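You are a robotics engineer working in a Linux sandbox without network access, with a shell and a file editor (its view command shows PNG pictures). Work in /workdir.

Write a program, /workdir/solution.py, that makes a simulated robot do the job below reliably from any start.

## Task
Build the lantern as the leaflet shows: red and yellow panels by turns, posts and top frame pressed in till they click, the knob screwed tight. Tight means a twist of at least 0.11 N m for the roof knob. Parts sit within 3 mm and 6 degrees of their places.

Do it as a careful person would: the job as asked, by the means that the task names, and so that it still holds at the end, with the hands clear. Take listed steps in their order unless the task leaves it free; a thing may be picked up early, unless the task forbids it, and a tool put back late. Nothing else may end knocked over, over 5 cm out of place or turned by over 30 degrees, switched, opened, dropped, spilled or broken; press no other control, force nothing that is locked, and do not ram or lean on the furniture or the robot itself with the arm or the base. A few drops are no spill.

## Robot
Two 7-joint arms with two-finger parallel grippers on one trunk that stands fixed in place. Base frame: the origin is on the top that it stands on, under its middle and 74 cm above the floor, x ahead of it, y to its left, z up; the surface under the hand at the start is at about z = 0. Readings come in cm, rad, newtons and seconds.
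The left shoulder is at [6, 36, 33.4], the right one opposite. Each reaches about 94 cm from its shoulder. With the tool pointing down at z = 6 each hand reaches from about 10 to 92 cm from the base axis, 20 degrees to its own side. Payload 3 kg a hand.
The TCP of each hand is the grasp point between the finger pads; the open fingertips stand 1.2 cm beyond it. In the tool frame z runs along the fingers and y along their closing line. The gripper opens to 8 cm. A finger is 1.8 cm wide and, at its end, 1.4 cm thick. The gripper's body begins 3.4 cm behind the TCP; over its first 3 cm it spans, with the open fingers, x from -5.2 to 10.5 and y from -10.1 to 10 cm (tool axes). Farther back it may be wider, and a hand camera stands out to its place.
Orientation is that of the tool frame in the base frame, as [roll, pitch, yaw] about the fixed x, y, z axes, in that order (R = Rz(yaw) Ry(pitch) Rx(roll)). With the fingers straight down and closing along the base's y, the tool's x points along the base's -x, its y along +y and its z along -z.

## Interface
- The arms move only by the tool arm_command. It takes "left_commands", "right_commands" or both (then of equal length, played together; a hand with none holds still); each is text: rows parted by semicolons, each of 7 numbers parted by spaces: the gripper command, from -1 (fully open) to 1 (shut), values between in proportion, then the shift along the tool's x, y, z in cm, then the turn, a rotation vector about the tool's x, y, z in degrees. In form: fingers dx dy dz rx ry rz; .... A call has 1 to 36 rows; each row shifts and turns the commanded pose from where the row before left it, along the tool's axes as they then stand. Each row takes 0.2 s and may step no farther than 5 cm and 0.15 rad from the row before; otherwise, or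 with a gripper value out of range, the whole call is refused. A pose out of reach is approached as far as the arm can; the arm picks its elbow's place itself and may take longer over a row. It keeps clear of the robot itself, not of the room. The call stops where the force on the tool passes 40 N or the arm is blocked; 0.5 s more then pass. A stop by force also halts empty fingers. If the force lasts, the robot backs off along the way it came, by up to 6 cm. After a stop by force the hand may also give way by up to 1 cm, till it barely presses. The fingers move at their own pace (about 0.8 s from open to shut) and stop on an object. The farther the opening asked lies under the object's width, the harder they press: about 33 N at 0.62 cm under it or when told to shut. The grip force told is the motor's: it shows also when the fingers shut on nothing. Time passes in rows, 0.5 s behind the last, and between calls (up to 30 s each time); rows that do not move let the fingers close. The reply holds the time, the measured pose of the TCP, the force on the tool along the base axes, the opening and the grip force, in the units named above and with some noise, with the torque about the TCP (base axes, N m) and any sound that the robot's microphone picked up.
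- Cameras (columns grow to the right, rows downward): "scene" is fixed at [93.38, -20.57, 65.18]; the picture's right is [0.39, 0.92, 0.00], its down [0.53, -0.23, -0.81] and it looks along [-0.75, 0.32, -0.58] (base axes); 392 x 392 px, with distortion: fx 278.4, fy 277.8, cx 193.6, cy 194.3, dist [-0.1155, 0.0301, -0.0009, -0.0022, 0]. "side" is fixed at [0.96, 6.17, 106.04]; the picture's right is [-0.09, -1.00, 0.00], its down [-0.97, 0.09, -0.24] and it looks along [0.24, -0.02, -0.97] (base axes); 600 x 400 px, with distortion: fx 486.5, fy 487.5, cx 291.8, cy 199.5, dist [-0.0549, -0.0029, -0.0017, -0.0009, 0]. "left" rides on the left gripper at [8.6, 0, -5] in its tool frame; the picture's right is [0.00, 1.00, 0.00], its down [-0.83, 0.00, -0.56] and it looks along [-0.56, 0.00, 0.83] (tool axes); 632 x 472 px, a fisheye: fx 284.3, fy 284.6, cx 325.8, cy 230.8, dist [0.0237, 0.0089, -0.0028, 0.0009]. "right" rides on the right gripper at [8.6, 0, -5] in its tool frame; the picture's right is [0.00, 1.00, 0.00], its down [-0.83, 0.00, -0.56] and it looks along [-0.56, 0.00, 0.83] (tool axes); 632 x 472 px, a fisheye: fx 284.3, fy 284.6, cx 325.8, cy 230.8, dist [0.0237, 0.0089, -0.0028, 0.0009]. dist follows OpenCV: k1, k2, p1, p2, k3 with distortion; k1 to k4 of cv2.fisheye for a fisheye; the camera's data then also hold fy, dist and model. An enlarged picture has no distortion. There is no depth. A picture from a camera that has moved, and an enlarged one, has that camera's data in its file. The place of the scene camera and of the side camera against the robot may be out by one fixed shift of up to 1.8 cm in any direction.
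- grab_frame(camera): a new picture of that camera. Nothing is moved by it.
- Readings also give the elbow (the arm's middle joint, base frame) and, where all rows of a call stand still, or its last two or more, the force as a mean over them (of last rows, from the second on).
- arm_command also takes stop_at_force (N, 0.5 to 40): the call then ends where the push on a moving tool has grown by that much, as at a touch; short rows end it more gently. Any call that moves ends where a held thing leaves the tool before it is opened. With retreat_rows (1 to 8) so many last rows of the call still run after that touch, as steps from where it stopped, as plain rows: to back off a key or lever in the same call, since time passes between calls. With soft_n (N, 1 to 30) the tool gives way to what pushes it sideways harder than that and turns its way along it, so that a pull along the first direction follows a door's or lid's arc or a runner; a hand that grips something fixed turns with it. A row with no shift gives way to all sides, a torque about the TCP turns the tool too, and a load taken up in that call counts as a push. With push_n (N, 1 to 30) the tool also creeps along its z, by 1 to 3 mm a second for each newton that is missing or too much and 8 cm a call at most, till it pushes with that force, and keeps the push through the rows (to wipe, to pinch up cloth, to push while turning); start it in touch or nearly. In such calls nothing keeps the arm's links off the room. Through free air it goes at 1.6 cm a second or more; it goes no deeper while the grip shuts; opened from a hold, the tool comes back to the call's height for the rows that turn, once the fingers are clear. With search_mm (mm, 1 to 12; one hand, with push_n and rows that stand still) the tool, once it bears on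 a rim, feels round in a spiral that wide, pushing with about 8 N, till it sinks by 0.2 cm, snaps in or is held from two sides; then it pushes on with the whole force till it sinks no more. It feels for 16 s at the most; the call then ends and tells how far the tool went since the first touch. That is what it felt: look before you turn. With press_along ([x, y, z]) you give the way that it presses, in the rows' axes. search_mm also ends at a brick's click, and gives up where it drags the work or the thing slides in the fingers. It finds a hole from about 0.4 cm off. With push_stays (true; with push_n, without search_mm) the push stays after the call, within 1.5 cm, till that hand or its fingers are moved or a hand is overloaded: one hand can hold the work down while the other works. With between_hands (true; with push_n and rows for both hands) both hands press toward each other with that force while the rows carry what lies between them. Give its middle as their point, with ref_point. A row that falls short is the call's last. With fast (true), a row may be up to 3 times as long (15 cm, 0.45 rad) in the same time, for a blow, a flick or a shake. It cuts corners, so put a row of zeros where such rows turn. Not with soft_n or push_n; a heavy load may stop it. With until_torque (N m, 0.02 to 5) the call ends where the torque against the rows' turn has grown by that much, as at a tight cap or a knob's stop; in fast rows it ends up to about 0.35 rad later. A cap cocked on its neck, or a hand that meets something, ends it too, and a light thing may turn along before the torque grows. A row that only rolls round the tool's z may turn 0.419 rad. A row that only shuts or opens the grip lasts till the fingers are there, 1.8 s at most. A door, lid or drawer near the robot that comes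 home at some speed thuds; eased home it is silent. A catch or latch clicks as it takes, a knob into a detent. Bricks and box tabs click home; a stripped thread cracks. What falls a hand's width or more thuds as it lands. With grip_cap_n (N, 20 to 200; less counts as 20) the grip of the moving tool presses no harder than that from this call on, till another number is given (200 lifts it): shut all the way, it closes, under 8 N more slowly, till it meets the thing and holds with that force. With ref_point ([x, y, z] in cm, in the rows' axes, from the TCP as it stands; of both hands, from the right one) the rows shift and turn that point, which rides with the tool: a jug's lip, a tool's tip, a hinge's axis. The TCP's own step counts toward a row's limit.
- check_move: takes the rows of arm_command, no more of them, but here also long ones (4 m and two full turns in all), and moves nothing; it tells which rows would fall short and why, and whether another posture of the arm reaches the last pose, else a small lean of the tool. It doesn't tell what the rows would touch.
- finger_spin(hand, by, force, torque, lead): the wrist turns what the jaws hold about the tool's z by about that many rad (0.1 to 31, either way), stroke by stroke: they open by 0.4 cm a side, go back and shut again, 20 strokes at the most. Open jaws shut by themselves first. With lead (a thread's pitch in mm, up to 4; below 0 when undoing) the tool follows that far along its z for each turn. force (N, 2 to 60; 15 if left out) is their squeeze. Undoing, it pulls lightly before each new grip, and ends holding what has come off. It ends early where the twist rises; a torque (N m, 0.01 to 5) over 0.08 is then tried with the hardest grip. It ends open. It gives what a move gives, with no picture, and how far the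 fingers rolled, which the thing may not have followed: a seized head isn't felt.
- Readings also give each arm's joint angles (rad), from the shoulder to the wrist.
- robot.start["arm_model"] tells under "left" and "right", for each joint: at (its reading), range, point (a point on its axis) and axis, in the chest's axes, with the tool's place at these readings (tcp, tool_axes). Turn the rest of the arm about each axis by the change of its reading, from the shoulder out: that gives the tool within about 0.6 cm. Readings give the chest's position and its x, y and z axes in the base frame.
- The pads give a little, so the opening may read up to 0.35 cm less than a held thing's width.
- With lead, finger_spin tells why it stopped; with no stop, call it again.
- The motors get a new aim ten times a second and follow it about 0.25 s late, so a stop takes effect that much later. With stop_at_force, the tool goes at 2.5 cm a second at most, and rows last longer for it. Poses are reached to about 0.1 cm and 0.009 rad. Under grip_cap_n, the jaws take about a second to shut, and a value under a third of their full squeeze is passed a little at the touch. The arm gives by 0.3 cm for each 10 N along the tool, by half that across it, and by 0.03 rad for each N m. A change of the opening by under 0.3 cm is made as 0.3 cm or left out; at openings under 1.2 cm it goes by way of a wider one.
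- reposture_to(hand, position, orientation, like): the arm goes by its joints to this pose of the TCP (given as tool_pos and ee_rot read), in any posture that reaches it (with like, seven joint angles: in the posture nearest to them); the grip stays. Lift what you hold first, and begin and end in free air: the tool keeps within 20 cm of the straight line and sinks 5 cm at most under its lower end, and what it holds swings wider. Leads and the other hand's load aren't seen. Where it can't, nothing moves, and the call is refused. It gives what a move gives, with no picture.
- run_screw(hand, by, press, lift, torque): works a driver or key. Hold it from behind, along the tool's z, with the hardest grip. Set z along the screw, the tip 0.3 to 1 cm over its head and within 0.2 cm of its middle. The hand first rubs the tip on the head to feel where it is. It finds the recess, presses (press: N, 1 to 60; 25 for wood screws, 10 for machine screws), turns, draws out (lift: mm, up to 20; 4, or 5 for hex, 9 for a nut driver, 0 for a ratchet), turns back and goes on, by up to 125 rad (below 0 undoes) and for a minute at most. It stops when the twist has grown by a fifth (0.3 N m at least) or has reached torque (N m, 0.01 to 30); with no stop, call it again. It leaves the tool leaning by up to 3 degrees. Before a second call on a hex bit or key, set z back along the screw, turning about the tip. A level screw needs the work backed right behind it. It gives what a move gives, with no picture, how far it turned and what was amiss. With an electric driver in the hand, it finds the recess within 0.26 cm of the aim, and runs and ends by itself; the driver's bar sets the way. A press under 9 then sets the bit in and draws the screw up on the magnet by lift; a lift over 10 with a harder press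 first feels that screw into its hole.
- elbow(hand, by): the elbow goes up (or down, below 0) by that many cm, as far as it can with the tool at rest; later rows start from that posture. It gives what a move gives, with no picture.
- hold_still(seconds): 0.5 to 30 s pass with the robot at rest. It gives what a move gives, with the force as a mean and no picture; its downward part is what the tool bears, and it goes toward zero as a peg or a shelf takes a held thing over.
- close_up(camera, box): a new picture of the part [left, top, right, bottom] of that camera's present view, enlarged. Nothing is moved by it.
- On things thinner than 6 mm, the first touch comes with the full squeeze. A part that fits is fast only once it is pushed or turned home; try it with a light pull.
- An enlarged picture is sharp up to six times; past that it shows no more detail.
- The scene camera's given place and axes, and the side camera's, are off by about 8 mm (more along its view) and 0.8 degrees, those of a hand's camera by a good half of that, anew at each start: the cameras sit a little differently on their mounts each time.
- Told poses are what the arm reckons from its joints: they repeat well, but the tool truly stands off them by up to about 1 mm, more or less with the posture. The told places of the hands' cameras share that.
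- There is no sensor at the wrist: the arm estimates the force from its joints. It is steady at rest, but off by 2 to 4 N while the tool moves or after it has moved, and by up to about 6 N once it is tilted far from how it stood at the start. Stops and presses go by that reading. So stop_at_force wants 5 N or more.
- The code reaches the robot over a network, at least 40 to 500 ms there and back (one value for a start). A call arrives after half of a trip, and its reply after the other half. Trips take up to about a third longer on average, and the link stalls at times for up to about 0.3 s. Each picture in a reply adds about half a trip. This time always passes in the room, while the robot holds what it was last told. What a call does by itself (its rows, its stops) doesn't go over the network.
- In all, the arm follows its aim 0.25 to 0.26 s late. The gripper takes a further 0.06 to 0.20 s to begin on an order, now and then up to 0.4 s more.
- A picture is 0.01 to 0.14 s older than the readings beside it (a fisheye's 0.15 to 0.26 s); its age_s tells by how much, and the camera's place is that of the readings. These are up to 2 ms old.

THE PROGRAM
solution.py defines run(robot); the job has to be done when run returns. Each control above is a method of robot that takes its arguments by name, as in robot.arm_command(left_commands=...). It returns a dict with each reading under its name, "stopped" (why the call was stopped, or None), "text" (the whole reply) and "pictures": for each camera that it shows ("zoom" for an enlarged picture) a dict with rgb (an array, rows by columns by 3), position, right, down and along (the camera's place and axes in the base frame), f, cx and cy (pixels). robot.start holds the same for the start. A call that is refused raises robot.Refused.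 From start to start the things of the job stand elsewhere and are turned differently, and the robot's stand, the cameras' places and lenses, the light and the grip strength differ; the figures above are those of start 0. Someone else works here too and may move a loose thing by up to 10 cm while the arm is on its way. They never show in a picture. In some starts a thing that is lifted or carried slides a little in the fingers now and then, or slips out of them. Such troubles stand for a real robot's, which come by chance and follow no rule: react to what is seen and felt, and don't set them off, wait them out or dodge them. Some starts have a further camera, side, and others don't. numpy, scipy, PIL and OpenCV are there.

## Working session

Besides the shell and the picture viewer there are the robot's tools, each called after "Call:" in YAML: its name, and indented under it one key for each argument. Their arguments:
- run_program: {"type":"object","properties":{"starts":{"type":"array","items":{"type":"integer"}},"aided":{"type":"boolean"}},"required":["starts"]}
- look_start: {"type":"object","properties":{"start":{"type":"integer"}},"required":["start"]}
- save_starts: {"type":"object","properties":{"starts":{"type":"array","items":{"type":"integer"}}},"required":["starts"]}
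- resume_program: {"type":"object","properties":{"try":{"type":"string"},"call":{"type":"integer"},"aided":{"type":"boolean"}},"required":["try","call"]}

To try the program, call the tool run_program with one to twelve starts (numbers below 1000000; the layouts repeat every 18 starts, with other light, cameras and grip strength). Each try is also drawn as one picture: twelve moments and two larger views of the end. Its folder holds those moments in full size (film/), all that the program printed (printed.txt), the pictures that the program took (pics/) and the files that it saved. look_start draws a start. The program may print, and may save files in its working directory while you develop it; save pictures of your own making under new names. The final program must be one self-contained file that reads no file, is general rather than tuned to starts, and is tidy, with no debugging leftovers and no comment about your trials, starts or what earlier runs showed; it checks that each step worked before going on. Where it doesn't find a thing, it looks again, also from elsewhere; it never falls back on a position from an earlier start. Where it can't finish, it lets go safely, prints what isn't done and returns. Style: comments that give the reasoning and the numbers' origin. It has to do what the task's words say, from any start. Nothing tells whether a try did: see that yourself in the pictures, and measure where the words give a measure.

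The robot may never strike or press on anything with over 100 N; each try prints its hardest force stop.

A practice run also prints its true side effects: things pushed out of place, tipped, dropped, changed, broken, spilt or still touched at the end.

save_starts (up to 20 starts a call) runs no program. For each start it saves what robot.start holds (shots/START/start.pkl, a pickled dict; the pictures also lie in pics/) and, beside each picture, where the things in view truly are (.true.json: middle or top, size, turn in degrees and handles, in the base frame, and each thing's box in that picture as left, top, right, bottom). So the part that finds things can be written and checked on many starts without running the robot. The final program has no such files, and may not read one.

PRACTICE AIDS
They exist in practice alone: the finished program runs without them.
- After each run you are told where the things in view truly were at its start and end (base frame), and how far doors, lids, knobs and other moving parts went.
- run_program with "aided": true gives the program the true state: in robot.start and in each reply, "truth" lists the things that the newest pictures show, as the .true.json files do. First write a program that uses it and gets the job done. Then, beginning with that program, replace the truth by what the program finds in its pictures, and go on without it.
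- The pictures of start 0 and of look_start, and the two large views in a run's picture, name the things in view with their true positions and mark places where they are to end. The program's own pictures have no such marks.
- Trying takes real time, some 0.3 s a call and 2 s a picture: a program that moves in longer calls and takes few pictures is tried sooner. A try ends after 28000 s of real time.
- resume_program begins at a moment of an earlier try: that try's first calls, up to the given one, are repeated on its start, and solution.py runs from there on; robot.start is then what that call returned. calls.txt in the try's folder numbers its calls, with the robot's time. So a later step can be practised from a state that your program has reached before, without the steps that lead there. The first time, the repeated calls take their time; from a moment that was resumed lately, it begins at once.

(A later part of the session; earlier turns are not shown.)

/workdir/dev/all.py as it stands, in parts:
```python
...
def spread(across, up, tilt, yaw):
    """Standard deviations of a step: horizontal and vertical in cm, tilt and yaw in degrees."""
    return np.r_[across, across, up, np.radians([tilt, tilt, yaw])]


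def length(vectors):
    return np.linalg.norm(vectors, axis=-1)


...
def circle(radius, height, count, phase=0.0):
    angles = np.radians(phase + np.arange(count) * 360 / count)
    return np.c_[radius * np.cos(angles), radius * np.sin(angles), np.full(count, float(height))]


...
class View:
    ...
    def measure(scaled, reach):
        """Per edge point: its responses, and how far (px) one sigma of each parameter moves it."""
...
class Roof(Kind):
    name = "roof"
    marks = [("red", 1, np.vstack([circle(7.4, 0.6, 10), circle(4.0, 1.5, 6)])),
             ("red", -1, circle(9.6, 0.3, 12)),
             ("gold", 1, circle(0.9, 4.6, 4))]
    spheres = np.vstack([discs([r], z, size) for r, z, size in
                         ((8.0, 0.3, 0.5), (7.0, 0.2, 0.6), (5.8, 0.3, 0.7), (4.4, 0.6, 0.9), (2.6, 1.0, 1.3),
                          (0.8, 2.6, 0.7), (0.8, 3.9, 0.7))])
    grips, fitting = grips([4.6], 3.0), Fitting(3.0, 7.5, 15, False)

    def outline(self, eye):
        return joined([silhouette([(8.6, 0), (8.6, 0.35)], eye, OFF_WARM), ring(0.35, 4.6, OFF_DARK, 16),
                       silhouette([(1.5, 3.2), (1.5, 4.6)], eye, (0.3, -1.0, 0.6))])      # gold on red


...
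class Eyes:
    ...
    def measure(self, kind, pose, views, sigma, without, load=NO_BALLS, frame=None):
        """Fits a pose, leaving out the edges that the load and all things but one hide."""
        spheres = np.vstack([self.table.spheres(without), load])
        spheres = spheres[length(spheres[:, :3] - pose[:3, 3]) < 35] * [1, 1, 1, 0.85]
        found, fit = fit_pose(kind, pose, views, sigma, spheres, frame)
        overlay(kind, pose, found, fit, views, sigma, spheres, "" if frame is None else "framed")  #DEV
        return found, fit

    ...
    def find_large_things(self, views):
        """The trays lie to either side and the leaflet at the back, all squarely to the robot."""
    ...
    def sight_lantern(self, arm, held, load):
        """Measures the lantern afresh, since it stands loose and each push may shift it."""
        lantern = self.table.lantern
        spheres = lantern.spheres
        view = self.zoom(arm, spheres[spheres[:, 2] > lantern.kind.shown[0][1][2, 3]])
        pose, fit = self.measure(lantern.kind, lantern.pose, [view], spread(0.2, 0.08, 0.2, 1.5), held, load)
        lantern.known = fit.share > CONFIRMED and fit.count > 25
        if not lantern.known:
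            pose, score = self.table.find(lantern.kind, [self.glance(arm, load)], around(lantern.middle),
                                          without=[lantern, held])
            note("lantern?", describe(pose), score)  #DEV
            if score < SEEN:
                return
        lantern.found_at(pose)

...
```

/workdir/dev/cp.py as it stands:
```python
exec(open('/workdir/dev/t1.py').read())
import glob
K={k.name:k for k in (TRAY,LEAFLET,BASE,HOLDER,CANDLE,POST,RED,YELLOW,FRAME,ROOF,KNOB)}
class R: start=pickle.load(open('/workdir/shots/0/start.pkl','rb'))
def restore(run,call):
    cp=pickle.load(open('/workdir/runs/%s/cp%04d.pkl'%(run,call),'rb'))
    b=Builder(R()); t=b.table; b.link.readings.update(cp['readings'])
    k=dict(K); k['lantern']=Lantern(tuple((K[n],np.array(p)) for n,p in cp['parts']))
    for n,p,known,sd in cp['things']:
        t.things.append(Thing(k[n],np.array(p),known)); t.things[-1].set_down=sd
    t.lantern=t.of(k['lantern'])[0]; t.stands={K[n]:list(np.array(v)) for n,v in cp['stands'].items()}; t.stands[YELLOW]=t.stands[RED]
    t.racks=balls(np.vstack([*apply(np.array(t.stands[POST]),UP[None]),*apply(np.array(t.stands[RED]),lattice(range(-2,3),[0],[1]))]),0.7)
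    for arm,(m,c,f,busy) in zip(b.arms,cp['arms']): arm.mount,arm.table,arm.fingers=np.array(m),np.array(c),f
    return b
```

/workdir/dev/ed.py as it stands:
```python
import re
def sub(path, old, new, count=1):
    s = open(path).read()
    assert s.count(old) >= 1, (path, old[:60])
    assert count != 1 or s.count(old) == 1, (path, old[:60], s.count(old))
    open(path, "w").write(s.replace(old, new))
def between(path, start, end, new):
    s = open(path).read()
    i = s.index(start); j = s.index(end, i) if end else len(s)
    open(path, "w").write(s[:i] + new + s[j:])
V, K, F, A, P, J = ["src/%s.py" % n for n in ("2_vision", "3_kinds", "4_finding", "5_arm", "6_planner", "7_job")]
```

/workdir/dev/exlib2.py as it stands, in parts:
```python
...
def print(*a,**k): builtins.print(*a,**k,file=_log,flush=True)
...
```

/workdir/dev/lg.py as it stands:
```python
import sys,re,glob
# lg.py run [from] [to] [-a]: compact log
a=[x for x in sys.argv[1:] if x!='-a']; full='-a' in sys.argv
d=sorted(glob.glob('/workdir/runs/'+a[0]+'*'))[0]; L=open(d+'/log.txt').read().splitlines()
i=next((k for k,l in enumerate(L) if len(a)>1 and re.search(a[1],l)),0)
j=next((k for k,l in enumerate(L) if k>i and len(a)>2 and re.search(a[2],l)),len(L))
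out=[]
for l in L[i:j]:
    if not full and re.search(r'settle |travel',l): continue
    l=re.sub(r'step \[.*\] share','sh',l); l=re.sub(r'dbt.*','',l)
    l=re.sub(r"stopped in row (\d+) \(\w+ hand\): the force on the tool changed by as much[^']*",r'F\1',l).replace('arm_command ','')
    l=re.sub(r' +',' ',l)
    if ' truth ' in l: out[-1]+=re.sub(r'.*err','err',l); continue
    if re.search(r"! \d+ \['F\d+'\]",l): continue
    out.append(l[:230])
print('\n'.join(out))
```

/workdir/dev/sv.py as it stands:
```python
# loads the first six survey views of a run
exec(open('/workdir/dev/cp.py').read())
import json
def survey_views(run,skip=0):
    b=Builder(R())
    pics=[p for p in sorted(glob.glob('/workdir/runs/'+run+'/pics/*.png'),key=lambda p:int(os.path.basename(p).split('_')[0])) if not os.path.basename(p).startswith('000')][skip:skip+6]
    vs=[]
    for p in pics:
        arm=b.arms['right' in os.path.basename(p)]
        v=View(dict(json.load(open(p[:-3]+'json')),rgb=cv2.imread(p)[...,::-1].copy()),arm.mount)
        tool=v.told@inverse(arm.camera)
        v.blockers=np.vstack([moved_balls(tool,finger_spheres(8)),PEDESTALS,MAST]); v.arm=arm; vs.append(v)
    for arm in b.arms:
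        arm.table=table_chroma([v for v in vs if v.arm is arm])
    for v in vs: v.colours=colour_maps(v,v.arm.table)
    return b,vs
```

View /workdir/view/a.png

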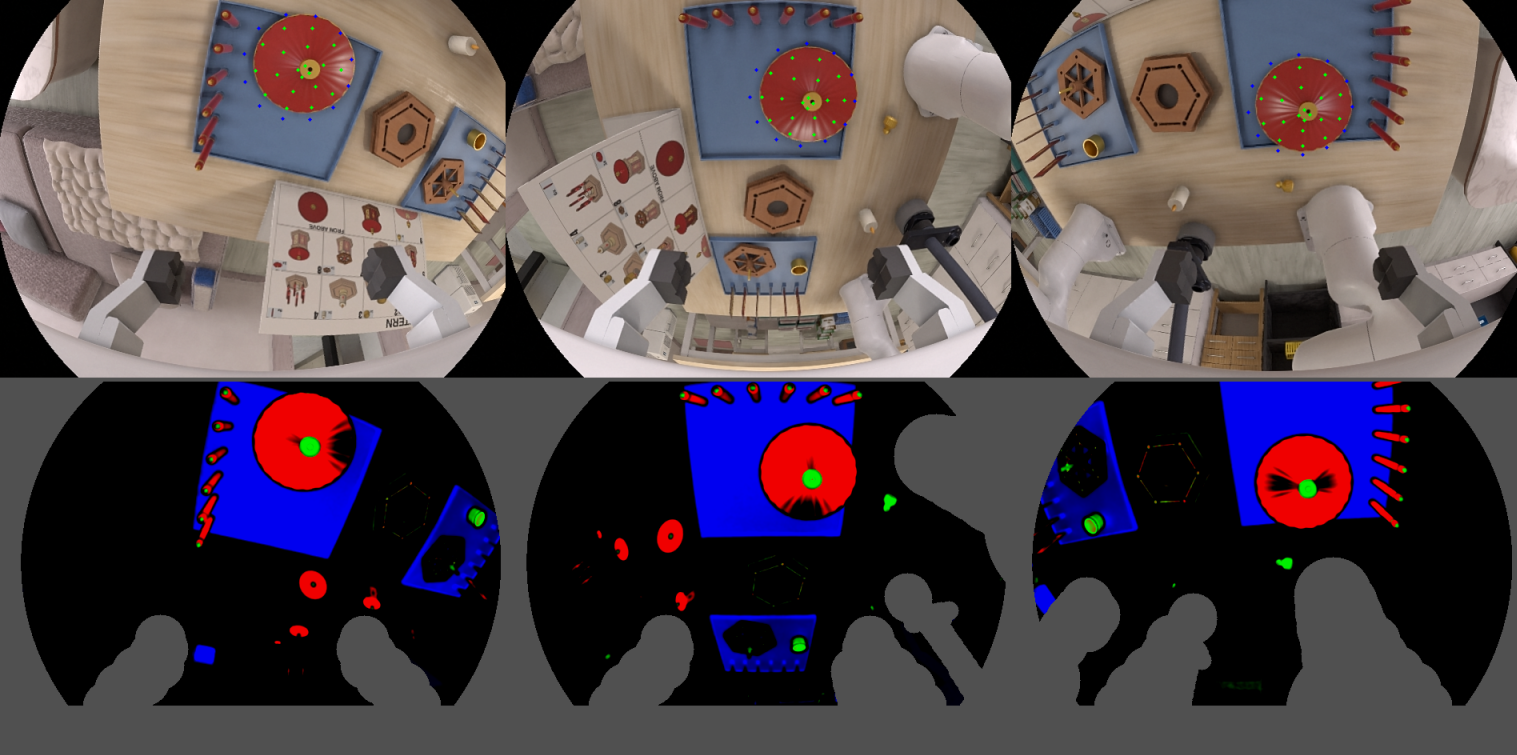

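```bash
cd /workdir; python3 - <<'E'
exec(open("dev/ed.py").read())
sub(K,'''    marks = [("red", 1, np.vstack([circle(7.4, 0.6, 10), circle(4.0, 1.5, 6)])),
             ("red", -1, circle(9.6, 0.3, 12)),
             ("gold", 1, circle(0.9, 4.6, 4))]
''','''    marks = [("red", 1, np.vstack([circle(7.4, 0.6, 10), circle(4.0, 1.5, 6)])),
             ("red", -1, circle(9.6, 0.3, 12))]
''')
E
cat > /tmp/d3.py <<'E'
exec(open('/workdir/dev/sv.py').read())
import re
_l=[]
def note(*a): _l.append(a)
for run in sorted(os.listdir('/workdir/runs')):
    if run<'030' or not os.path.exists(f'/workdir/runs/{run}/log.txt'): continue
    log=open(f'/workdir/runs/{run}/log.txt').read()
    if 'found roof' not in log: continue
    try: b,vs=survey_views(run)
    except Exception as e: print(run,'skip',e); continue
    _l.clear()
    try: b.eyes.find_large_things(vs)
    except Setback as e: print(e)
    out=[]
    for a in _l:
        m=re.findall(r'found %s \(([-\d.]+) ([-\d.]+)'%a[1],log); p=np.array([float(x) for x in a[2][1:].split()[:2]])
        d=min(length(np.array(x,float)-p) for x in m[len(m)//2:])
        out.append('%s %.2f/%.1f'%(a[1][:5],a[3],d))
    print(run,' '.join(out),flush=True)
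E
timeout 500 python3 /tmp/d3.py
```

```text
031_start36 tray 0.54/0.2 tray 0.51/0.3 leafl 0.69/0.1 roof 0.68/0.3 lante 0.88/0.2 top f 0.77/0.2
031_start45 tray 0.39/0.8 tray 0.66/0.2 leafl 0.61/0.6 roof 0.72/0.3 lante 0.78/0.6 top f 0.52/0.1
031_start50 tray 0.72/0.3 tray 0.58/0.2 leafl 0.65/0.1 roof 0.76/0.8 lante 0.80/0.1 top f 0.86/0.4
031_start52 tray 0.61/0.4 tray 0.51/0.6 leafl 0.64/0.3 roof 0.70/0.7 lante 0.87/0.3 top f 0.83/0.3
032_start36 tray 0.54/0.2 tray 0.51/0.2 leafl 0.70/0.3 roof 0.68/0.3 lante 0.87/0.2 top f 0.76/0.1
032_start45 tray 0.39/1.0 tray 0.66/0.1 leafl 0.62/0.5 roof 0.72/0.2 lante 0.79/0.6 top f 0.52/0.4
032_start50 tray 0.72/0.3 tray 0.58/0.4 leafl 0.65/0.2 roof 0.77/0.9 lante 0.80/0.2 top f 0.86/0.3
032_start52 tray 0.61/0.4 tray 0.51/0.7 leafl 0.63/0.4 roof 0.71/0.5 lante 0.87/0.2 top f 0.82/0.4
032_start57 tray 0.58/0.4 tray 0.59/0.1 leafl 0.66/0.3 roof 0.71/1.0 lante 0.81/0.3 top f 0.74/0.2
032_start60 tray 0.64/0.3 tray 0.62/0.4 leafl 0.71/0.6 roof 0.74/0.8 lante 0.81/0.2 top f 0.78/0.1
032_start65 tray 0.53/0.4 tray 0.62/0.2 leafl 0.61/0.3 roof 0.69/0.3 lante 0.85/0.2 top f 0.77/0.5
032_start71 tray 0.69/0.2 tray 0.49/0.2 leafl 0.55/0.6 roof 0.73/0.5 lante 0.83/0.3 top f 0.78/0.2
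034_start40 tray 0.68/0.1 tray 0.58/0.2 leafl 0.57/0.1 roof 0.74/0.3 lante 0.81/0.3 top f 0.83/0.1
034_start41 tray 0.50/0.4 tray 0.46/0.9 leafl 0.54/1.0 roof 0.70/0.5 lante 0.69/0.6 top f 0.64/0.3
034_start43 tray 0.75/0.1 tray 0.55/0.5 leafl 0.67/0.5 roof 0.74/0.6 lante 0.85/0.5 top f 0.86/0.2
034_start44 tray 0.59/0.3 tray 0.65/0.2 leafl 0.62/1.1 roof 0.73/0.6 lante 0.83/0.1 top f 0.80/0.5
034_start46 tray 0.59/0.4 tray 0.55/0.3 leafl 0.64/0.3 roof 0.70/0.3 lante 0.85/0.3 top f 0.70/0.6
034_start48 tray 0.59/0.2 tray 0.54/0.6 leafl 0.65/0.3 roof 0.67/0.7 lante 0.81/0.5 top f 0.76/0.3
034_start49 tray 0.64/0.4 tray 0.58/0.5 leafl 0.63/0.2 roof 0.74/0.6 lante 0.89/0.4 top f 0.79/0.3
034_start51 tray 0.65/0.4 tray 0.54/0.1 leafl 0.60/0.2 roof 0.73/0.7 lante 0.86/0.1 top f 0.84/0.3
035_start54 tray 0.51/0.1 tray 0.65/0.5 leafl 0.70/0.2 roof 0.68/1.1 lante 0.87/0.2 top f 0.83/0.3
035_start64 tray 0.55/0.4 tray 0.60/0.4 leafl 0.50/0.1 roof 0.69/0.6 lante 0.78/0.9 top f 0.69/0.1
035_start83 tray 0.54/0.3 tray 0.51/0.7 leafl 0.60/1.0 roof 0.64/0.8 lante 0.84/0.7 top f 0.76/0.1
035_start89 tray 0.58/0.6 tray 0.57/0.3 leafl 0.62/0.4 roof 0.70/0.5 lante 0.87/0.6 top f 0.78/0.3
036_start56 tray 0.66/0.6 tray 0.61/0.3 leafl 0.60/0.6 roof 0.69/1.1 lante 0.85/0.3 top f 0.84/0.5
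036_start58 tray 0.73/0.1 tray 0.56/0.2 leafl 0.63/0.2 roof 0.75/0.1 lante 0.87/0.1 top f 0.87/0.1
036_start59 tray 0.57/0.8 tray 0.61/0.3 leafl 0.50/0.6 roof 0.75/0.1 lante 0.83/0.2 top f 0.71/0.3
036_start69 tray 0.46/0.0 tray 0.38/0.0 leafl 0.50/0.1 roof 0.70/0.4 lante 0.69/0.5 top f 0.63/0.7
```

```bash
cd /workdir; python3 dev/lg.py 036_start69 "=====" | cut -c1-190 | grep -v "truth\|settle" | head -70; cat runs/036_start56/printed.txt | cut -c1-200 | head; python3 dev/lg.py 036_start56 "===== top" | cut -c1-190 | grep -v "truth\|settle\|stroke\|regrip" | head -100
```

```text
 139 ===== post (48.45 -41.28 0.60 T0.0 y90.1) 252.7 call 164
 145 WAY 0.4 right (48.45 -41.28 10.00 t0.0 h135 y-45) -> (31.70 -0.98 10.60 t0.0 h52 y-128) True 1.2
 148 fit#9 post (48.56 -41.48 0.61 T0.1 y90.1) sh 0.98 n107 err [ 0.08 0.02 -0.04] tilt 0 yaw -90.0
 151 gripped post 1.16 [ 0.023 -0. 0.018]
 154 FORCED DROP post (43.80 -29.97 6.08 T0.1 y168.9)
 154 SETBACK the post slipped out
 154 ===== post (37.62 -29.96 0.60 t90.0 h-180 y0) 284.6 call 180
 154 twisted [-0.546 -0.185 0.756 2.772 0.255 0.52 -0.613]
 156 UNTWIST right (42.00 -30.08 39.96 t0.0 h99 y9) [ 0.157 -0.614 0.005 2.48 0.002 1.274 0.005]
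 159 seek post (44.99 -31.43 1.20 t90.0 h-64 y116) 0.707
 161 twisted [ 0.761 -0.358 -0.637 2.721 -0.319 0.742 -2.747]
 163 UNTWIST right (41.99 -29.94 40.05 t0.1 h99 y9) [ 0.152 -0.614 0.014 2.48 0.005 1.276 0.005]
 166 seek post (39.62 -20.64 1.20 t90.0 h116 y-64) 0.684
 168 fit#10 post framed (38.53 -19.51 1.22 t89.9 h116 y-64) sh 0.79 n192 err [-0.08 0.27 0.02] tilt 90 yaw 27.0
 168 fit#11 post framed (44.03 -30.57 1.21 t90.0 h-64 y-64) sh 0.98 n238 err [0.04 0.04 0. ] tilt 90 yaw 27.0
 168 identify post (44.03 -30.57 1.21 t90.0 h-64 y-64) 0.975 0.954 #11
 169 WAY 32.3 right (43.05 -28.60 2.58 t15.0 h27 y-64) -> (43.36 -50.01 1.93 t0.0 h-95 y90) False 1.2
 172 fit#12 post (44.02 -30.58 1.21 t89.9 h-64 y-64) sh 0.96 n110 err [0.02 0.04 0. ] tilt 90 yaw 27.0
 175 gripped post 1.01 [ 0.025 -0. -0.014]
 182 fit#13 post framed (43.04 -47.80 4.72 t89.8 h92 y-88) sh 0.26 n28 err [-0.18 -0.05 -0.1 ] tilt 89 yaw 179.0
 192 fit#14 post framed (43.07 -47.80 4.68 t89.9 h92 y-88) sh 0.27 n34 err [-0.03 -0.05 -0.13] tilt 89 yaw 179.0
 192 fit#15 post framed (43.03 -47.89 3.74 t94.8 h92 y-89) sh 0.27 n34 err [-0.07 -0.11 -0.56] tilt 89 yaw 179.0
 192 fit#16 post framed (43.05 -47.90 3.63 t95.1 h92 y-90) sh 0.28 n36 err [-0.07 -0.12 -0.62] tilt 89 yaw 179.0
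 198 touch 0.015 [0. 0.] [ 0.016 -0.054] [-0.5 1.7 1.9]
 199 ===== post (43.00 -47.81 0.60 t90.0 h90 y-90) 363.4 call 233
 203 seek post (43.10 -46.97 0.60 t90.0 h90 y-90) 0.665
 204 twisted [ 0.401 -0.312 -0.88 2.632 -0.354 0.749 -2.798]
 208 UNTWIST right (42.01 -53.95 39.99 t0.2 h-145 y-26) [-0.48 -0.49 0.014 2.388 0.01 1.243 -0.023]
 211 seek post (41.94 -58.73 0.60 t90.0 h-93 y87) 0.685
 213 fit#17 post framed (42.39 -60.19 0.61 t90.0 h-92 y88) sh 0.80 n194 err [ 0.08 -0.24 0.01] tilt 90 yaw 178.0
 213 fit#18 post framed (42.79 -47.83 0.61 t89.9 h88 y88) sh 0.98 n239 err [ 0.09 0.02 -0. ] tilt 90 yaw 178.0
 213 identify post (42.79 -47.83 0.61 t89.9 h88 y88) 0.98 0.958 #18
 216 WAY 8.3 right (42.48 -57.23 1.61 t50.1 h-92 y-92) -> (31.47 -6.12 10.60 t40.0 h52 y-128) True 1.2
 220 fit#19 post (42.78 -47.72 0.63 t89.9 h88 y88) sh 0.97 n123 err [0.09 0.13 0.01] tilt 90 yaw 178.0
 221 gripped post 1.12 [-0.008 0. 0.023]
 226 ! 260 ['heard: thud']
 227 FORCED DROP post (43.87 -15.37 15.90 T35.8 y150.5)
 227 SETBACK the post slipped out
 227 ===== post (36.28 -12.03 0.60 t90.0 h-180 y0) 408.6 call 262
 231 seek post (43.73 -10.37 0.60 t90.0 h82 y-98) 0.72
 232 twisted [-0.014 -0.194 0.613 2.592 0.168 0.71 0.461]
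 234 UNTWIST right (42.02 -12.08 39.96 t0.2 h-86 y33) [ 0.576 -0.394 0.009 2.307 0.007 1.227 -0.002]
 237 seek post (45.24 -7.87 0.60 t90.0 h74 y-106) 0.69
 239 fit#20 post framed (41.69 -20.71 3.34 t75.6 h-104 y-83) sh 0.99 n232 err [ 0.12 0.07 -0.06] tilt 104 yaw -3.0
 239 fit#21 post framed (44.60 -9.09 0.30 T75.9 y-22.9) sh 0.78 n195 err [ 0.18 0.32 -0.12] tilt 104 yaw -3.0
 239 identify post (41.69 -20.71 3.34 t75.6 h-104 y-83) 0.987 0.91 #21
 246 WAY 10.3 right (43.46 -13.67 1.61 t24.4 h76 y-104) -> (30.94 -6.84 8.67 t80.0 h37 y37) True 1.2
 250 fit#22 post (41.63 -20.82 3.35 t75.6 h-104 y-83) sh 0.96 n114 err [ 0.06 -0.04 -0.06] tilt 104 yaw -3.0
 252 gripped post 1.12 [ 0.029 -0. 0.002]
Trying again: the red panel slipped out.
Trying again: the red panel slipped out.
Trying again: the top frame slipped out.
Trying again: the top frame slipped out.
Trying again: the roof slipped out.
Trying again: the roof slipped out.
Trying again: the knob slipped out.
 993 ===== top frame (39.95 21.05 0.60 T0.0 y28.3) 1149.1 call 815
 994 twisted [-0.543 0.318 1.382 2.457 -0.504 0.686 -0.349]
 998 UNTWIST right (41.98 0.32 40.00 t0.2 h125 y50) [ 0.719 -0.15 0.068 2.065 0.007 1.23 -0.093]
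1001 seek top frame (39.79 21.17 0.60 T0.0 y26.1) 0.909
1008 seek top frame (39.74 20.99 0.60 T0.0 y34.1) 0.952
1010 fit#97 top frame framed (39.81 21.11 0.61 T0.1 y30.0) sh 0.94 n285 err [ 3.81 14.91 -3.29] tilt 0 yaw -179.0
1010 identify top frame (39.81 21.11 0.61 T0.1 y30.0) 0.938 0.951 #97
1017 WAY 0.9 left (39.81 21.11 4.31 t0.1 h60 y-120) -> (36.26 0.23 16.16 t0.2 h100 y-178) True 2.2
1025 fit#98 top frame (39.66 21.18 0.60 T0.3 y30.1) sh 0.89 n136 err [ 3.65 14.99 -3.3 ] tilt 0 yaw -179.0
1030 gripped top frame 2.11 [0.015 0. 0.007]
1034 ! 847 ['heard: thud']
1035 FORCED DROP top frame (36.29 15.99 16.06 T0.2 y-20.7)
1035 SETBACK the top frame slipped out
1035 ===== top frame (36.29 15.99 0.00 T0.0 y0.0) 1200.7 call 849
1040 seek top frame (36.72 16.85 0.60 T0.0 y41.1) 0.836
1046 seek top frame (36.73 16.83 0.60 T0.0 y41.6) 0.888
1047 fit#99 top frame framed (36.93 17.24 0.74 T1.9 y49.6) sh 0.50 n151 err [ 0.95 11.16 -3.16] tilt 0 yaw -179.0
1047 fit#100 top frame framed (36.93 17.25 0.74 T1.9 y-10.4) sh 0.50 n151 err [ 0.95 11.16 -3.16] tilt 0 yaw -179.0
1047 fit#101 top frame framed (37.01 17.06 2.38 t4.9 h89 y110) sh 0.37 n112 err [ 1. 10.57 -8.31] tilt 0 yaw -179.0
1048 fit#102 top frame framed (37.01 17.07 2.37 t4.9 h88 y-10) sh 0.37 n113 err [ 1. 10.58 -8.32] tilt 0 yaw -179.0
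1048 fit#103 top frame framed (37.01 16.97 1.17 T4.9 y170.1) sh 0.89 n270 err [ 1.01 11.06 -2.74] tilt 0 yaw -179.0
1048 identify top frame (37.01 16.97 1.17 T4.9 y170.1) 0.888 0.848 #103
1050 WAY 0.9 left (37.01 17.29 4.86 t5.2 h-79 y-85) -> (36.26 0.23 16.16 t10.2 h136 y137) True 2.2
1055 fit#104 top frame (36.96 17.01 1.21 T4.8 y-10.0) sh 0.92 n141 err [ 0.96 11.09 -2.71] tilt 0 yaw -179.0
1059 gripped top frame 2.11 [ 0.016 0. -0.001]
1066 fit#105 top frame framed (46.46 11.32 17.34 T0.1 y-148.6) sh 0.84 n97 err [ 5.15 7.92 13.44] tilt 0 yaw -13.0
1067 fit#106 lantern (36.13 0.22 0.08 T0.2 y32.0) sh 0.65 n217 
1067 lean [('fish', 0), ('blos', 0), ('fish', 0), ('blos', 0), ('fish', 0), ('blos', 0)] [([36.2, 0.2, 1.2], -88.0)]
1072 FORCED DROP top frame (38.07 2.24 17.46 T0.3 y-147.8)
1072 SETBACK the top frame slipped out
1072 ===== top frame (38.07 2.24 0.00 T0.0 y0.0) 1238.4 call 878
1072 twisted [ 0.052 -0.155 0.785 2.606 0.215 0.475 -3.224]
1078 UNTWIST left (42.04 2.20 39.98 t0.3 h129 y-46) [ 0.73 -0.206 0.021 2.126 0.005 1.216 -0.059]
1087 fit#107 top frame (36.30 0.93 12.24 T2.1 y-147.9) sh 0.22 n67 err [ 0.32 -5.14 8.34] tilt 0 yaw -179.0
1087 fit#108 top frame (36.36 -0.04 13.51 T5.0 y-148.8) sh 0.21 n65 err [-0.27 5.57 9.59] tilt 0 yaw -59.0
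1088 fit#109 top frame (38.50 3.77 12.20 T2.2 y-149.1) sh 0.77 n234 err [-2.77 0.5 8.29] tilt 0 yaw -13.0
1088 fit#110 top frame (38.51 3.77 12.14 T2.2 y-149.1) sh 0.77 n235 err [-2.76 0.5 8.24] tilt 0 yaw -13.0
1088 fit#111 top frame (38.50 3.77 12.18 T2.2 y-149.1) sh 0.77 n235 err [-2.76 0.5 8.28] tilt 0 yaw -13.0
1088 perched top frame (38.50 3.77 12.18 T2.2 y-149.1) 0.77 235
1090 WAY 0.2 left (38.54 3.91 15.88 t2.2 h75 y-104) -> (36.13 0.28 16.18 t0.2 h90 y137) True 2.2
1094 fit#112 top frame (38.43 3.76 12.21 T2.3 y-149.1) sh 0.79 n122 err [-2.85 0.5 8.31] tilt 0 yaw -13.0
1098 gripped top frame 2.11 [-0.068 -0. -0.064]
1107 fit#113 top frame framed (46.37 11.17 17.59 T0.6 y91.5) sh 0.85 n99 err [ 5.05 7.81 13.68] tilt 0 yaw -13.0
1108 fit#114 lantern (36.16 0.25 0.07 T0.2 y32.0) sh 0.57 n192 
1108 lean [('fish', 0), ('blos', 0), ('fish', 0), ('blos', 0), ('fish', 0), ('blos', 0)] [([36.2, 0.2, 1.2], -88.0)]
1116 touch 0.078 [0. 0.] [-0.027 0.009] [-0.7 -0.5 -0.3]
1119 ! 912 ['heard: snap', 'F1']
1121 pressed -0.292 [-0.027 0.009] [-1.4 0.5 -2. ] 7
1124 ===== roof (35.29 -21.07 0.60 T0.0 y-12.4) 1292.3 call 916
1131 seek roof (35.04 -21.01 0.60 T0.0 y-9.3) 0.877
1140 seek roof (34.96 -20.99 0.60 T0.0 y-8.3) 0.935
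1141 fit#115 roof framed (35.14 -21.42 0.56 T0.0 y-8.1) sh 0.99 n293 err [-0.06 0.08 -0.04] tilt 0 yaw -92.0
1142 identify roof (35.14 -21.42 0.56 T0.0 y-8.1) 0.99 0.907 #115
1144 WAY 1.1 left (35.14 -21.42 5.16 t0.0 h140 y-38) -> (36.16 0.31 18.27 t0.2 h92 y137) True 3.0
1150 fit#116 roof (35.14 -21.46 0.59 T0.1 y-8.1) sh 0.98 n141 err [-0.06 0.04 -0.01] tilt 0 yaw -92.0
1155 gripped roof 2.94 [-0.031 0. 0.002]
1162 FORCED DROP roof (41.74 -0.48 22.52 T0.3 y-118.8)
1162 SETBACK the roof slipped out
1162 ===== roof (41.74 -0.48 0.00 T0.0 y0.0) 1335.0 call 942
1175 fit#117 roof (36.42 -0.34 13.58 T3.6 y167.0) sh 0.16 n44 err [0.14 5.28 8.57] tilt 0 yaw -59.0
1175 fit#118 roof (35.91 0.25 16.83 T3.6 y166.9) sh 0.11 n30 err [ 4.69 3.08 11.83] tilt 0 yaw -103.0
1176 fit#119 roof (38.86 -0.80 18.89 T33.2 y169.3) sh 0.13 n34 err [-2.38 0.46 13.52] tilt 0 yaw -132.0
1176 fit#120 roof (38.80 -0.79 18.92 T33.2 y169.4) sh 0.14 n37 err [-2.46 0.47 13.55] tilt 0 yaw -132.0
1176 fit#121 roof (39.72 -2.73 16.30 T26.9 y133.6) sh 0.12 n31 err [-1.87 -1.27 11.06] tilt 0 yaw -132.0
1176 perched roof (36.42 -0.34 13.58 T3.6 y167.0) 0.158 44
1184 seek roof (40.84 -15.17 0.60 T0.0 y-22.3) 0.652
1192 seek roof (41.15 -14.61 0.60 T0.0 y-12.3) 0.741
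1193 fit#122 roof framed (41.30 -14.68 0.79 T0.5 y7.9) sh 0.31 n84 err [-0.1 -0.26 -0.81] tilt 0 yaw -155.0
1193 fit#123 roof framed (41.39 -14.41 1.61 T0.3 y-82.6) sh 0.88 n238 err [-0.02 0. 0.01] tilt 0 yaw -155.0
1193 identify roof (41.39 -14.41 1.61 T0.3 y-82.6) 0.875 0.708 #123
1200 WAY 0.5 right (41.37 -14.39 6.21 t0.3 h129 y127) -> (36.16 0.31 18.27 t0.2 h92 y-43) True 3.0
1206 fit#124 roof (41.50 -14.39 1.59 T0.1 y-82.6) sh 0.91 n123 err [ 0.09 0.01 -0.01] tilt 0 yaw -155.0
1211 gripped roof 2.88 [ 0.021 -0. 0.056]
1223 fit#125 roof framed (26.07 -10.61 23.08 T0.3 y106.7) sh 0.78 n98 err [ 0.06 -0. -0.02] tilt 0 yaw 34.0
1246 fit#126 roof framed (26.06 -10.62 23.08 T0.3 y106.7) sh 0.83 n155 err [ 0.05 -0.01 -0.02] tilt 0 yaw 34.0
1246 fit#127 roof framed (26.07 -10.62 23.07 T0.2 y106.6) sh 0.84 n156 err [ 0.06 -0.01 -0.03] tilt 0 yaw 34.0
1246 fit#128 roof framed (26.07 -10.62 23.07 T0.2 y106.6) sh 0.83 n156 err [ 0.06 -0.02 -0.03] tilt 0 yaw 34.0
1248 fit#129 lantern (36.24 0.21 0.08 T0.1 y31.5) sh 0.62 n61 
1248 lean [('fish', 0), ('blos', 0), ('fish', 0), ('blos', 0), ('fish', 0), ('blos', 0)] [([36.2, 0.3, 1.2], -88.0)]
1252 FORCED DROP roof (35.19 -0.84 23.09 T0.5 y106.7)
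1252 SETBACK the roof slipped out
1252 ===== roof (35.19 -0.84 0.00 T0.0 y0.0) 1420.8 call 999
1252 twisted [-0.435 -0.639 1.232 2.4 0.677 1.098 1.126]
1255 UNTWIST right (42.03 -0.85 40.02 t0.1 h173 y51) [ 0.74 -0.178 0.031 2.094 0.003 1.222 -0.112]
1267 fit#130 roof (35.82 0.33 13.71 T0.8 y106.5) sh 0.18 n53 err [ 4.95 -2.77 8.71] tilt 0 yaw 121.0
1268 fit#131 roof (36.22 0.34 16.62 T2.7 y106.5) sh 0.14 n41 err [ 5.22 -2.8 11.61] tilt 0 yaw 121.0
1268 fit#132 roof (34.13 -1.12 16.41 T31.8 y80.0) sh 0.16 n45 err [ 3.15 0.57 11.07] tilt 0 yaw -103.0
1268 fit#133 roof (36.20 -2.76 14.72 T29.6 y108.6) sh 0.15 n35 err [-0.15 4.08 9.42] tilt 0 yaw -59.0
1268 fit#134 roof (34.67 -1.97 16.14 T30.2 y148.0) sh 0.10 n28 err [-1.91 2.59 10.83] tilt 0 yaw -59.0
1268 perched roof (35.82 0.33 13.71 T0.8 y106.5) 0.183 53
1278 seek roof (28.62 -13.20 0.60 T0.0 y3.9) 0.731
1287 seek roof (27.76 -12.99 0.60 T0.0 y-25.9) 0.854
1288 fit#135 roof framed (28.08 -12.92 0.68 T0.8 y7.3) sh 0.28 n73 err [-0.12 0.05 -0.72] tilt 6 yaw 72.0
1288 fit#136 roof framed (28.20 -12.83 1.31 T5.4 y-140.6) sh 0.87 n237 err [-0.01 -0.04 -0.1 ] tilt 6 yaw 72.0
1288 identify roof (28.20 -12.83 1.31 T5.4 y-140.6) 0.875 0.849 #136
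1296 WAY 1.1 left (28.18 -13.26 5.89 t5.4 h-92 y-81) -> (36.24 0.25 18.28 t0.1 h90 y136) True 3.0
1303 fit#137 roof (28.10 -12.81 1.33 T5.3 y-140.7) sh 0.92 n133 err [-0.11 -0.02 -0.08] tilt 6 yaw 72.0
1307 gripped roof 2.94 [ 0.041 -0. -0.014]
1318 fit#138 roof framed (46.59 11.22 23.22 T0.1 y76.0) sh 0.81 n110 err [-0.11 0.12 -0.08] tilt 0 yaw -71.0
1319 fit#139 lantern (36.12 0.31 0.09 T0.2 y31.6) sh 0.69 n75 
```

```bash
cd /workdir; python3 - <<'E'
exec(open("dev/ed.py").read())
sub(J,'''        pose, fit = self.measure(lantern.kind, lantern.pose, [view], spread(0.2, 0.08, 0.2, 1.5), held, load)
''','''        sigma = spread(0.2, 0.08, 0.2, 1.5) if lantern.known else spread(0.5, 0.08, 0.2, 8)
        pose, fit = self.measure(lantern.kind, lantern.pose, [view], sigma, held, load)
''')
E
cp -r src src_bak6; python3 dev/build.py
```

```text
2385 lines
```

Call:
run_program:
  starts: [100,101,104,105,107,108]

```text
start 100: the program ran to its end; ended at 1246 s after 1047 calls; force stops 0; side effects: none; picture: runs/037_start100/film.png
truly, at the start (base frame, cm): lantern base middle [30.5, 4.4, 1.2], turned -86.0 degrees; candle holder middle [32.1, 52.2, 1.4], turned -133.0 degrees; battery candle middle [57.4, 30.0, 3.5], turned 157.0 degrees; fish panel middle [19.4, 40.5, 6.1], turned -90.0 degrees; blossom panel middle [28.1, 40.5, 6.1], turned -90.0 degrees; fish panel middle [23.6, 40.5, 6.1], turned -90.0 degrees; blossom panel middle [32.3, 40.5, 6.1], turned -90.0 degrees; fish panel middle [36.5, 40.5, 6.1], turned -90.0 degrees; blossom panel middle [40.4, 40.5, 6.1], turned -90.0 degrees; lantern roof middle [31.5, -17.2, 2.9], turned -90.0 degrees; lantern post middle [17.5, -31.5, 6.7], turned -90.0 degrees; lantern post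 middle [21.7, -31.5, 6.7], turned -90.0 degrees; lantern post middle [25.9, -31.5, 6.7], turned -90.0 degrees; lantern post middle [30.1, -31.5, 6.7], turned -90.0 degrees; lantern post middle [34.3, -31.5, 6.7], turned -90.0 degrees; lantern post middle [38.5, -31.5, 6.7], turned -90.0 degrees
truly, at the end (base frame, cm): lantern base middle [30.4, 4.3, 1.2], turned -86.0 degrees; candle holder middle [30.4, 4.3, 2.6], turned 122.0 degrees; battery candle middle [30.4, 4.4, 5.0], turned 18.0 degrees; fish panel middle [25.2, 4.1, 6.7], turned 94.0 degrees; blossom panel middle [28.0, 40.5, 6.1], turned -90.0 degrees; fish panel middle [32.7, 9.1, 6.7], turned 154.0 degrees; blossom panel middle [32.0, 40.6, 6.1], turned -91.0 degrees; fish panel middle [33.3, 0.0, 6.7], turned -147.0 degrees; blossom panel middle [35.4, 4.7, 6.7], turned -87.0 degrees; lantern roof middle [31.5, -17.2, 2.9], turned -90.0 degrees; lantern post middle [25.0, 7.0, 7.3], turned 153.0 degrees; lantern post middle [30.0, 10.3, 7.3], turned -116.0 degrees; lantern post middle [35.4, 7.7, 7.3], turned -160.0 degrees; lantern post middle [35.8, 1.7, 7.3], turned 109.0 degrees; lantern post middle [30.8, -1.6, 7.3], turned -101.0 degrees; lantern post middle [25.4, 1.0, 7.3], turned -9.0 degrees
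Trying again: the left arm didn't get through.
Trying again: no place to look from.
Trying again: no place to look from.
Trying again: no place to look from.
Trying again: no place to look from.
Trying again: no place to look from.
Trying again: no place to look from.
Trying again: no place to look from.
Trying again: no place to look from.
Trying again: no place to look from.
Trying again: no place to look from.
Trying again: no place to look from.
Trying again: no place to look from.
Trying again: no place to look from.
Stopped, as the yellow panel couldn't be put in. Not put in: yellow panel, yellow panel, top frame, roof, knob.
The hands stay where they are: the left arm didn't get through.

start 101: the program ran to its end; ended at 1895 s after 1009 calls; force stops 0; side effects: none; picture: runs/037_start101/film.png
truly, at the start (base frame, cm): lantern base middle [36.5, 5.5, 1.2], turned -87.0 degrees; candle holder middle [20.2, 13.4, 1.4], turned 142.0 degrees; battery candle middle [18.7, 40.3, 3.5], turned 101.0 degrees; fish panel middle [29.4, 40.5, 6.1], turned -90.0 degrees; blossom panel middle [38.1, 40.5, 6.1], turned -90.0 degrees; fish panel middle [33.6, 40.5, 6.1], turned -90.0 degrees; blossom panel middle [42.3, 40.5, 6.1], turned -90.0 degrees; fish panel middle [46.5, 40.5, 6.1], turned -90.0 degrees; blossom panel middle [50.4, 40.5, 6.1], turned -90.0 degrees; lantern roof middle [40.9, -15.8, 2.9], turned 6.0 degrees; lantern post middle [27.5, -31.5, 6.7], turned -90.0 degrees; lantern post middle [31.7, -31.5, 6.7], turned -90.0 degrees; lantern post middle [35.9, -31.5, 6.7], turned -90.0 degrees; lantern post middle [40.1, -31.5, 6.7], turned -90.0 degrees; lantern post middle [44.3, -31.5, 6.7], turned -90.0 degrees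; lantern post middle [48.5, -31.5, 6.7], turned -90.0 degrees
truly, at the end (base frame, cm): lantern base middle [36.2, 5.3, 1.2], turned -95.0 degrees; battery candle middle [36.2, 5.4, 5.0], turned 29.0 degrees; fish panel middle [39.5, 9.8, 6.7], turned 145.0 degrees; blossom panel middle [33.9, 10.4, 6.7], turned -155.0 degrees; fish panel middle [38.2, 0.9, 6.7], turned -155.0 degrees; blossom panel middle [41.8, 4.8, 6.7], turned 85.0 degrees; fish panel middle [30.6, 5.8, 6.7], turned 85.0 degrees; blossom panel middle [33.4, 1.4, 6.7], turned 145.0 degrees; lantern roof middle [36.2, 5.4, 15.9], turned 29.0 degrees; lantern post middle [36.7, 11.3, 7.3], turned 175.0 degrees; lantern post middle [41.6, 7.8, 7.3], turned -79.0 degrees; lantern post middle [41.1, 1.9, 7.3], turned 102.0 degrees; lantern post middle [31.3, 8.7, 7.3], turned 132.0 degrees; lantern post middle [35.7, -0.7, 7.3], turned 146.0 degrees; lantern post middle [30.8, 2.7, 7.3], turned 55.0 degrees; top frame middle [36.2, 5.3, 15.8], turned 146.0 degrees
The lantern is built.

start 104: the program ran to its end; ended at 1404 s after 858 calls; force stops 0; side effects: none; picture: runs/037_start104/film.png
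truly, at the start (base frame, cm): lantern base middle [35.4, -10.0, 1.2], turned -98.0 degrees; candle holder middle [57.1, 15.3, 1.4], turned 140.0 degrees; battery candle middle [12.1, 8.0, 3.5], turned 154.0 degrees; fish panel middle [24.4, 25.5, 6.1], turned -90.0 degrees; blossom panel middle [33.0, 25.5, 6.1], turned -90.0 degrees; fish panel middle [28.6, 25.5, 6.1], turned -90.0 degrees; blossom panel middle [37.2, 25.5, 6.1], turned -90.0 degrees; fish panel middle [41.4, 25.5, 6.1], turned -90.0 degrees; blossom panel middle [45.4, 25.5, 6.1], turned -90.0 degrees; lantern roof middle [29.4, -32.8, 2.9], turned -165.0 degrees; lantern post middle [22.5, -46.5, 6.7], turned -90.0 degrees; lantern post middle [26.7, -46.5, 6.7], turned -90.0 degrees; lantern post middle [30.9, -46.5, 6.7], turned -90.0 degrees; lantern post middle [35.1, -46.5, 6.7], turned -90.0 degrees; lantern post middle [39.3, -46.5, 6.7], turned -90.0 degrees; lantern post middle [43.5, -46.5, 6.7], turned -90.0 degrees
truly, at the end (base frame, cm): lantern base middle [35.5, -9.9, 1.2], turned -97.0 degrees; candle holder middle [35.5, -9.9, 2.6], turned -144.0 degrees; battery candle middle [35.5, -9.8, 5.0], turned 27.0 degrees; fish panel middle [37.4, -14.7, 6.7], turned -157.0 degrees; blossom panel middle [32.4, -14.1, 6.7], turned -38.0 degrees; fish panel middle [38.9, -5.5, 6.7], turned -37.0 degrees; blossom panel middle [40.6, -10.5, 6.7], turned -98.0 degrees; fish panel middle [30.3, -9.3, 6.7], turned -96.0 degrees; blossom panel middle [33.3, -4.7, 6.7], turned 23.0 degrees; lantern roof middle [35.5, -9.9, 15.9], turned -23.0 degrees; lantern post middle [29.9, -12.2, 7.3], turned 23.0 degrees; lantern post middle [41.0, -7.6, 7.3], turned -52.0 degrees; lantern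 post middle [40.2, -13.6, 7.3], turned -68.0 degrees; lantern post middle [34.7, -15.9, 7.3], turned -22.0 degrees; lantern post middle [30.7, -6.3, 7.3], turned -24.0 degrees; lantern post middle [36.2, -4.0, 7.3], turned -128.0 degrees
Trying again: the knob isn't where it was.
The lantern is built.

start 105: the program ran to its end; ended at 1561 s after 899 calls; force stops 0; side effects: none; picture: runs/037_start105/film.png
truly, at the start (base frame, cm): lantern base middle [36.5, -4.7, 1.2], turned -98.0 degrees; candle holder middle [30.0, 17.2, 2.0], turned 47.0 degrees; battery candle middle [14.5, -0.6, 3.5], turned 73.0 degrees; fish panel middle [29.4, 30.5, 6.1], turned -90.0 degrees; blossom panel middle [38.0, 30.5, 6.1], turned -90.0 degrees; fish panel middle [33.6, 30.5, 6.1], turned -90.0 degrees; blossom panel middle [42.2, 30.5, 6.1], turned -90.0 degrees; fish panel middle [46.4, 30.5, 6.1], turned -90.0 degrees; blossom panel middle [50.4, 30.5, 6.1], turned -90.0 degrees; lantern roof middle [31.5, -28.8, 3.4], turned -166.0 degrees; lantern post middle [27.5, -41.5, 6.7], turned -90.0 degrees; lantern post middle [31.7, -41.5, 6.7], turned -90.0 degrees; lantern post middle [35.9, -41.5, 6.7], turned -90.0 degrees; lantern post middle [40.1, -41.5, 6.7], turned -90.0 degrees; lantern post middle [44.3, -41.5, 6.7], turned -90.0 degrees; lantern post middle [48.5, -41.5, 6.7], turned -90.0 degrees
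truly, at the end (base frame, cm): lantern base middle [36.3, -4.2, 1.2], turned -88.0 degrees; candle holder middle [36.3, -4.2, 2.6], turned 16.0 degrees; battery candle middle [36.4, -4.1, 5.0], turned -73.0 degrees; fish panel middle [38.7, 0.4, 6.7], turned 152.0 degrees; blossom panel middle [41.6, -4.1, 6.7], turned -88.0 degrees; fish panel middle [39.0, -8.7, 6.7], turned 32.0 degrees; blossom panel middle [33.9, -8.8, 6.7], turned 152.0 degrees; fish panel middle [31.1, -4.5, 6.7], turned -88.0 degrees; blossom panel middle [33.6, 0.2, 6.7], turned -149.0 degrees; lantern roof middle [36.3, -4.2, 15.9], turned 58.0 degrees; lantern post middle [41.4, -1.0, 7.3], turned -58.0 degrees; lantern post middle [36.1, 1.8, 7.3], turned 30.0 degrees; lantern post middle [31.3, -7.4, 7.3], turned 47.0 degrees; lantern post middle [36.6, -10.2, 7.3], turned -15.0 degrees; lantern post middle [41.6, -7.0, 7.3], turned -43.0 degrees; lantern post middle [31.0, -1.4, 7.3], turned -162.0 degrees
Trying again: the right arm didn't get through.
The lantern is built.

start 107: the program ran to its end; ended at 2004 s after 1756 calls; force stops 0; side effects: none; picture: runs/037_start107/film.png
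truly, at the start (base frame, cm): lantern base middle [27.8, -5.6, 1.2], turned -84.0 degrees; candle holder middle [42.5, 37.6, 1.4], turned -62.0 degrees; battery candle middle [0.2, 11.6, 3.5], turned -55.0 degrees; fish panel middle [19.4, 30.3, 6.1], turned -89.0 degrees; blossom panel middle [27.5, 30.4, 6.1], turned -89.0 degrees; fish panel middle [23.6, 30.4, 6.1], turned -90.0 degrees; blossom panel middle [31.7, 30.5, 6.1], turned -89.0 degrees; fish panel middle [35.9, 30.5, 6.1], turned -89.0 degrees; blossom panel middle [40.4, 30.5, 6.1], turned -90.0 degrees; lantern roof middle [31.1, -26.2, 2.9], turned 95.0 degrees; lantern post middle [17.5, -41.5, 6.7], turned -90.0 degrees; lantern post middle [21.7, -41.5, 6.7], turned -90.0 degrees; lantern post middle [25.9, -41.5, 6.7], turned -90.0 degrees; lantern post middle [30.1, -41.5, 6.7], turned -90.0 degrees; lantern post middle [34.3, -41.5, 6.7], turned -90.0 degrees; lantern post middle [38.5, -41.5, 6.7], turned -90.0 degrees
truly, at the end (base frame, cm): lantern base middle [27.9, -5.6, 1.2], turned -85.0 degrees; candle holder middle [28.0, -5.6, 2.6], turned -142.0 degrees; battery candle middle [27.9, -5.6, 5.0], turned -94.0 degrees; fish panel middle [31.0, -9.8, 6.7], turned 35.0 degrees; blossom panel middle [45.9, 50.9, 2.2], turned -1.0 degrees; fish panel middle [20.8, 25.3, 2.2], turned -50.0 degrees; blossom panel middle [22.0, 30.5, 2.6], turned -93.0 degrees; fish panel middle [30.0, -1.0, 6.7], turned -25.0 degrees; blossom panel middle [36.1, 30.4, 6.1], turned -90.0 degrees; lantern roof middle [31.0, -26.2, 2.9], turned 95.0 degrees; lantern post middle [23.0, -9.1, 7.3], turned 53.0 degrees; lantern post middle [32.8, -2.1, 7.3], turned -25.0 degrees; lantern post middle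 [27.4, 0.4, 7.3], turned -9.0 degrees; lantern post middle [28.5, -11.6, 7.3], turned -53.0 degrees; lantern post middle [33.4, -8.1, 7.3], turned -28.0 degrees; lantern post middle [22.5, -3.1, 7.3], turned -24.0 degrees
Trying again: the red panel slipped out.
The right arm keeps its posture: it found no way there; nothing moved
Trying again: the yellow panel doesn't go in.
Trying again: the yellow panel slipped out.
Trying again: no place to look from.
Trying again: no place to look from.
Trying again: no place to look from.
Trying again: no place to look from.
Stopped, as the red panel couldn't be put in. Not put in: red panel, yellow panel, yellow panel, yellow panel, top frame, roof, knob.
The hands stay where they are: the right arm didn't get through.

start 108: the program ran to its end; ended at 2413 s after 1608 calls; force stops 0; side effects: none; picture: runs/037_start108/film.png
truly, at the start (base frame, cm): lantern base middle [31.3, 5.1, 1.2], turned -92.0 degrees; candle holder middle [0.1, 24.0, 1.4], turned 71.0 degrees; battery candle middle [10.7, 21.0, 3.5], turned 16.0 degrees; fish panel middle [19.4, 40.5, 6.1], turned -90.0 degrees; blossom panel middle [28.1, 40.5, 6.1], turned -90.0 degrees; fish panel middle [23.6, 40.5, 6.1], turned -90.0 degrees; blossom panel middle [32.3, 40.5, 6.1], turned -90.0 degrees; fish panel middle [36.5, 40.5, 6.1], turned -90.0 degrees; blossom panel middle [40.4, 40.5, 6.1], turned -90.0 degrees; lantern roof middle [31.5, -16.3, 2.9], turned -90.0 degrees; lantern post middle [17.6, -30.7, 6.7], turned -90.0 degrees; lantern post middle [21.8, -30.6, 6.7], turned -90.0 degrees; lantern post middle [26.0, -30.6, 6.7], turned -90.0 degrees; lantern post middle [30.2, -30.6, 6.7], turned -90.0 degrees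; lantern post middle [34.4, -30.6, 6.7], turned -90.0 degrees; lantern post middle [38.6, -30.6, 6.7], turned -90.0 degrees
truly, at the end (base frame, cm): lantern base middle [31.3, 4.8, 1.2], turned -94.0 degrees; candle holder middle [31.4, 4.8, 2.6], turned -50.0 degrees; battery candle middle [31.5, 4.9, 5.0], turned -121.0 degrees; fish panel middle [25.8, 5.1, 6.7], turned 86.0 degrees; blossom panel middle [28.9, 9.8, 6.7], turned -154.0 degrees; fish panel middle [34.5, 9.4, 6.7], turned -34.0 degrees; blossom panel middle [36.1, 4.5, 6.7], turned -94.0 degrees; fish panel middle [33.4, 0.5, 6.7], turned -154.0 degrees; blossom panel middle [28.3, 0.1, 6.7], turned 146.0 degrees; lantern roof middle [31.3, 4.9, 15.9], turned -6.0 degrees; lantern post middle [26.4, 8.1, 7.3], turned 146.0 degrees; lantern post middle [31.8, 10.8, 7.3], turned -140.0 degrees; lantern post middle [26.0, 2.1, 7.3], turned -167.0 degrees; lantern post middle [36.3, 1.4, 7.3], turned -169.0 degrees; lantern post middle [36.7, 7.4, 7.3], turned -48.0 degrees; lantern post middle [30.9, -1.2, 7.3], turned -62.0 degrees
Trying again: the red panel isn't where it was.
Trying again: the red panel isn't where it was.
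Trying again: the knob slipped out.
The lantern is built.
```

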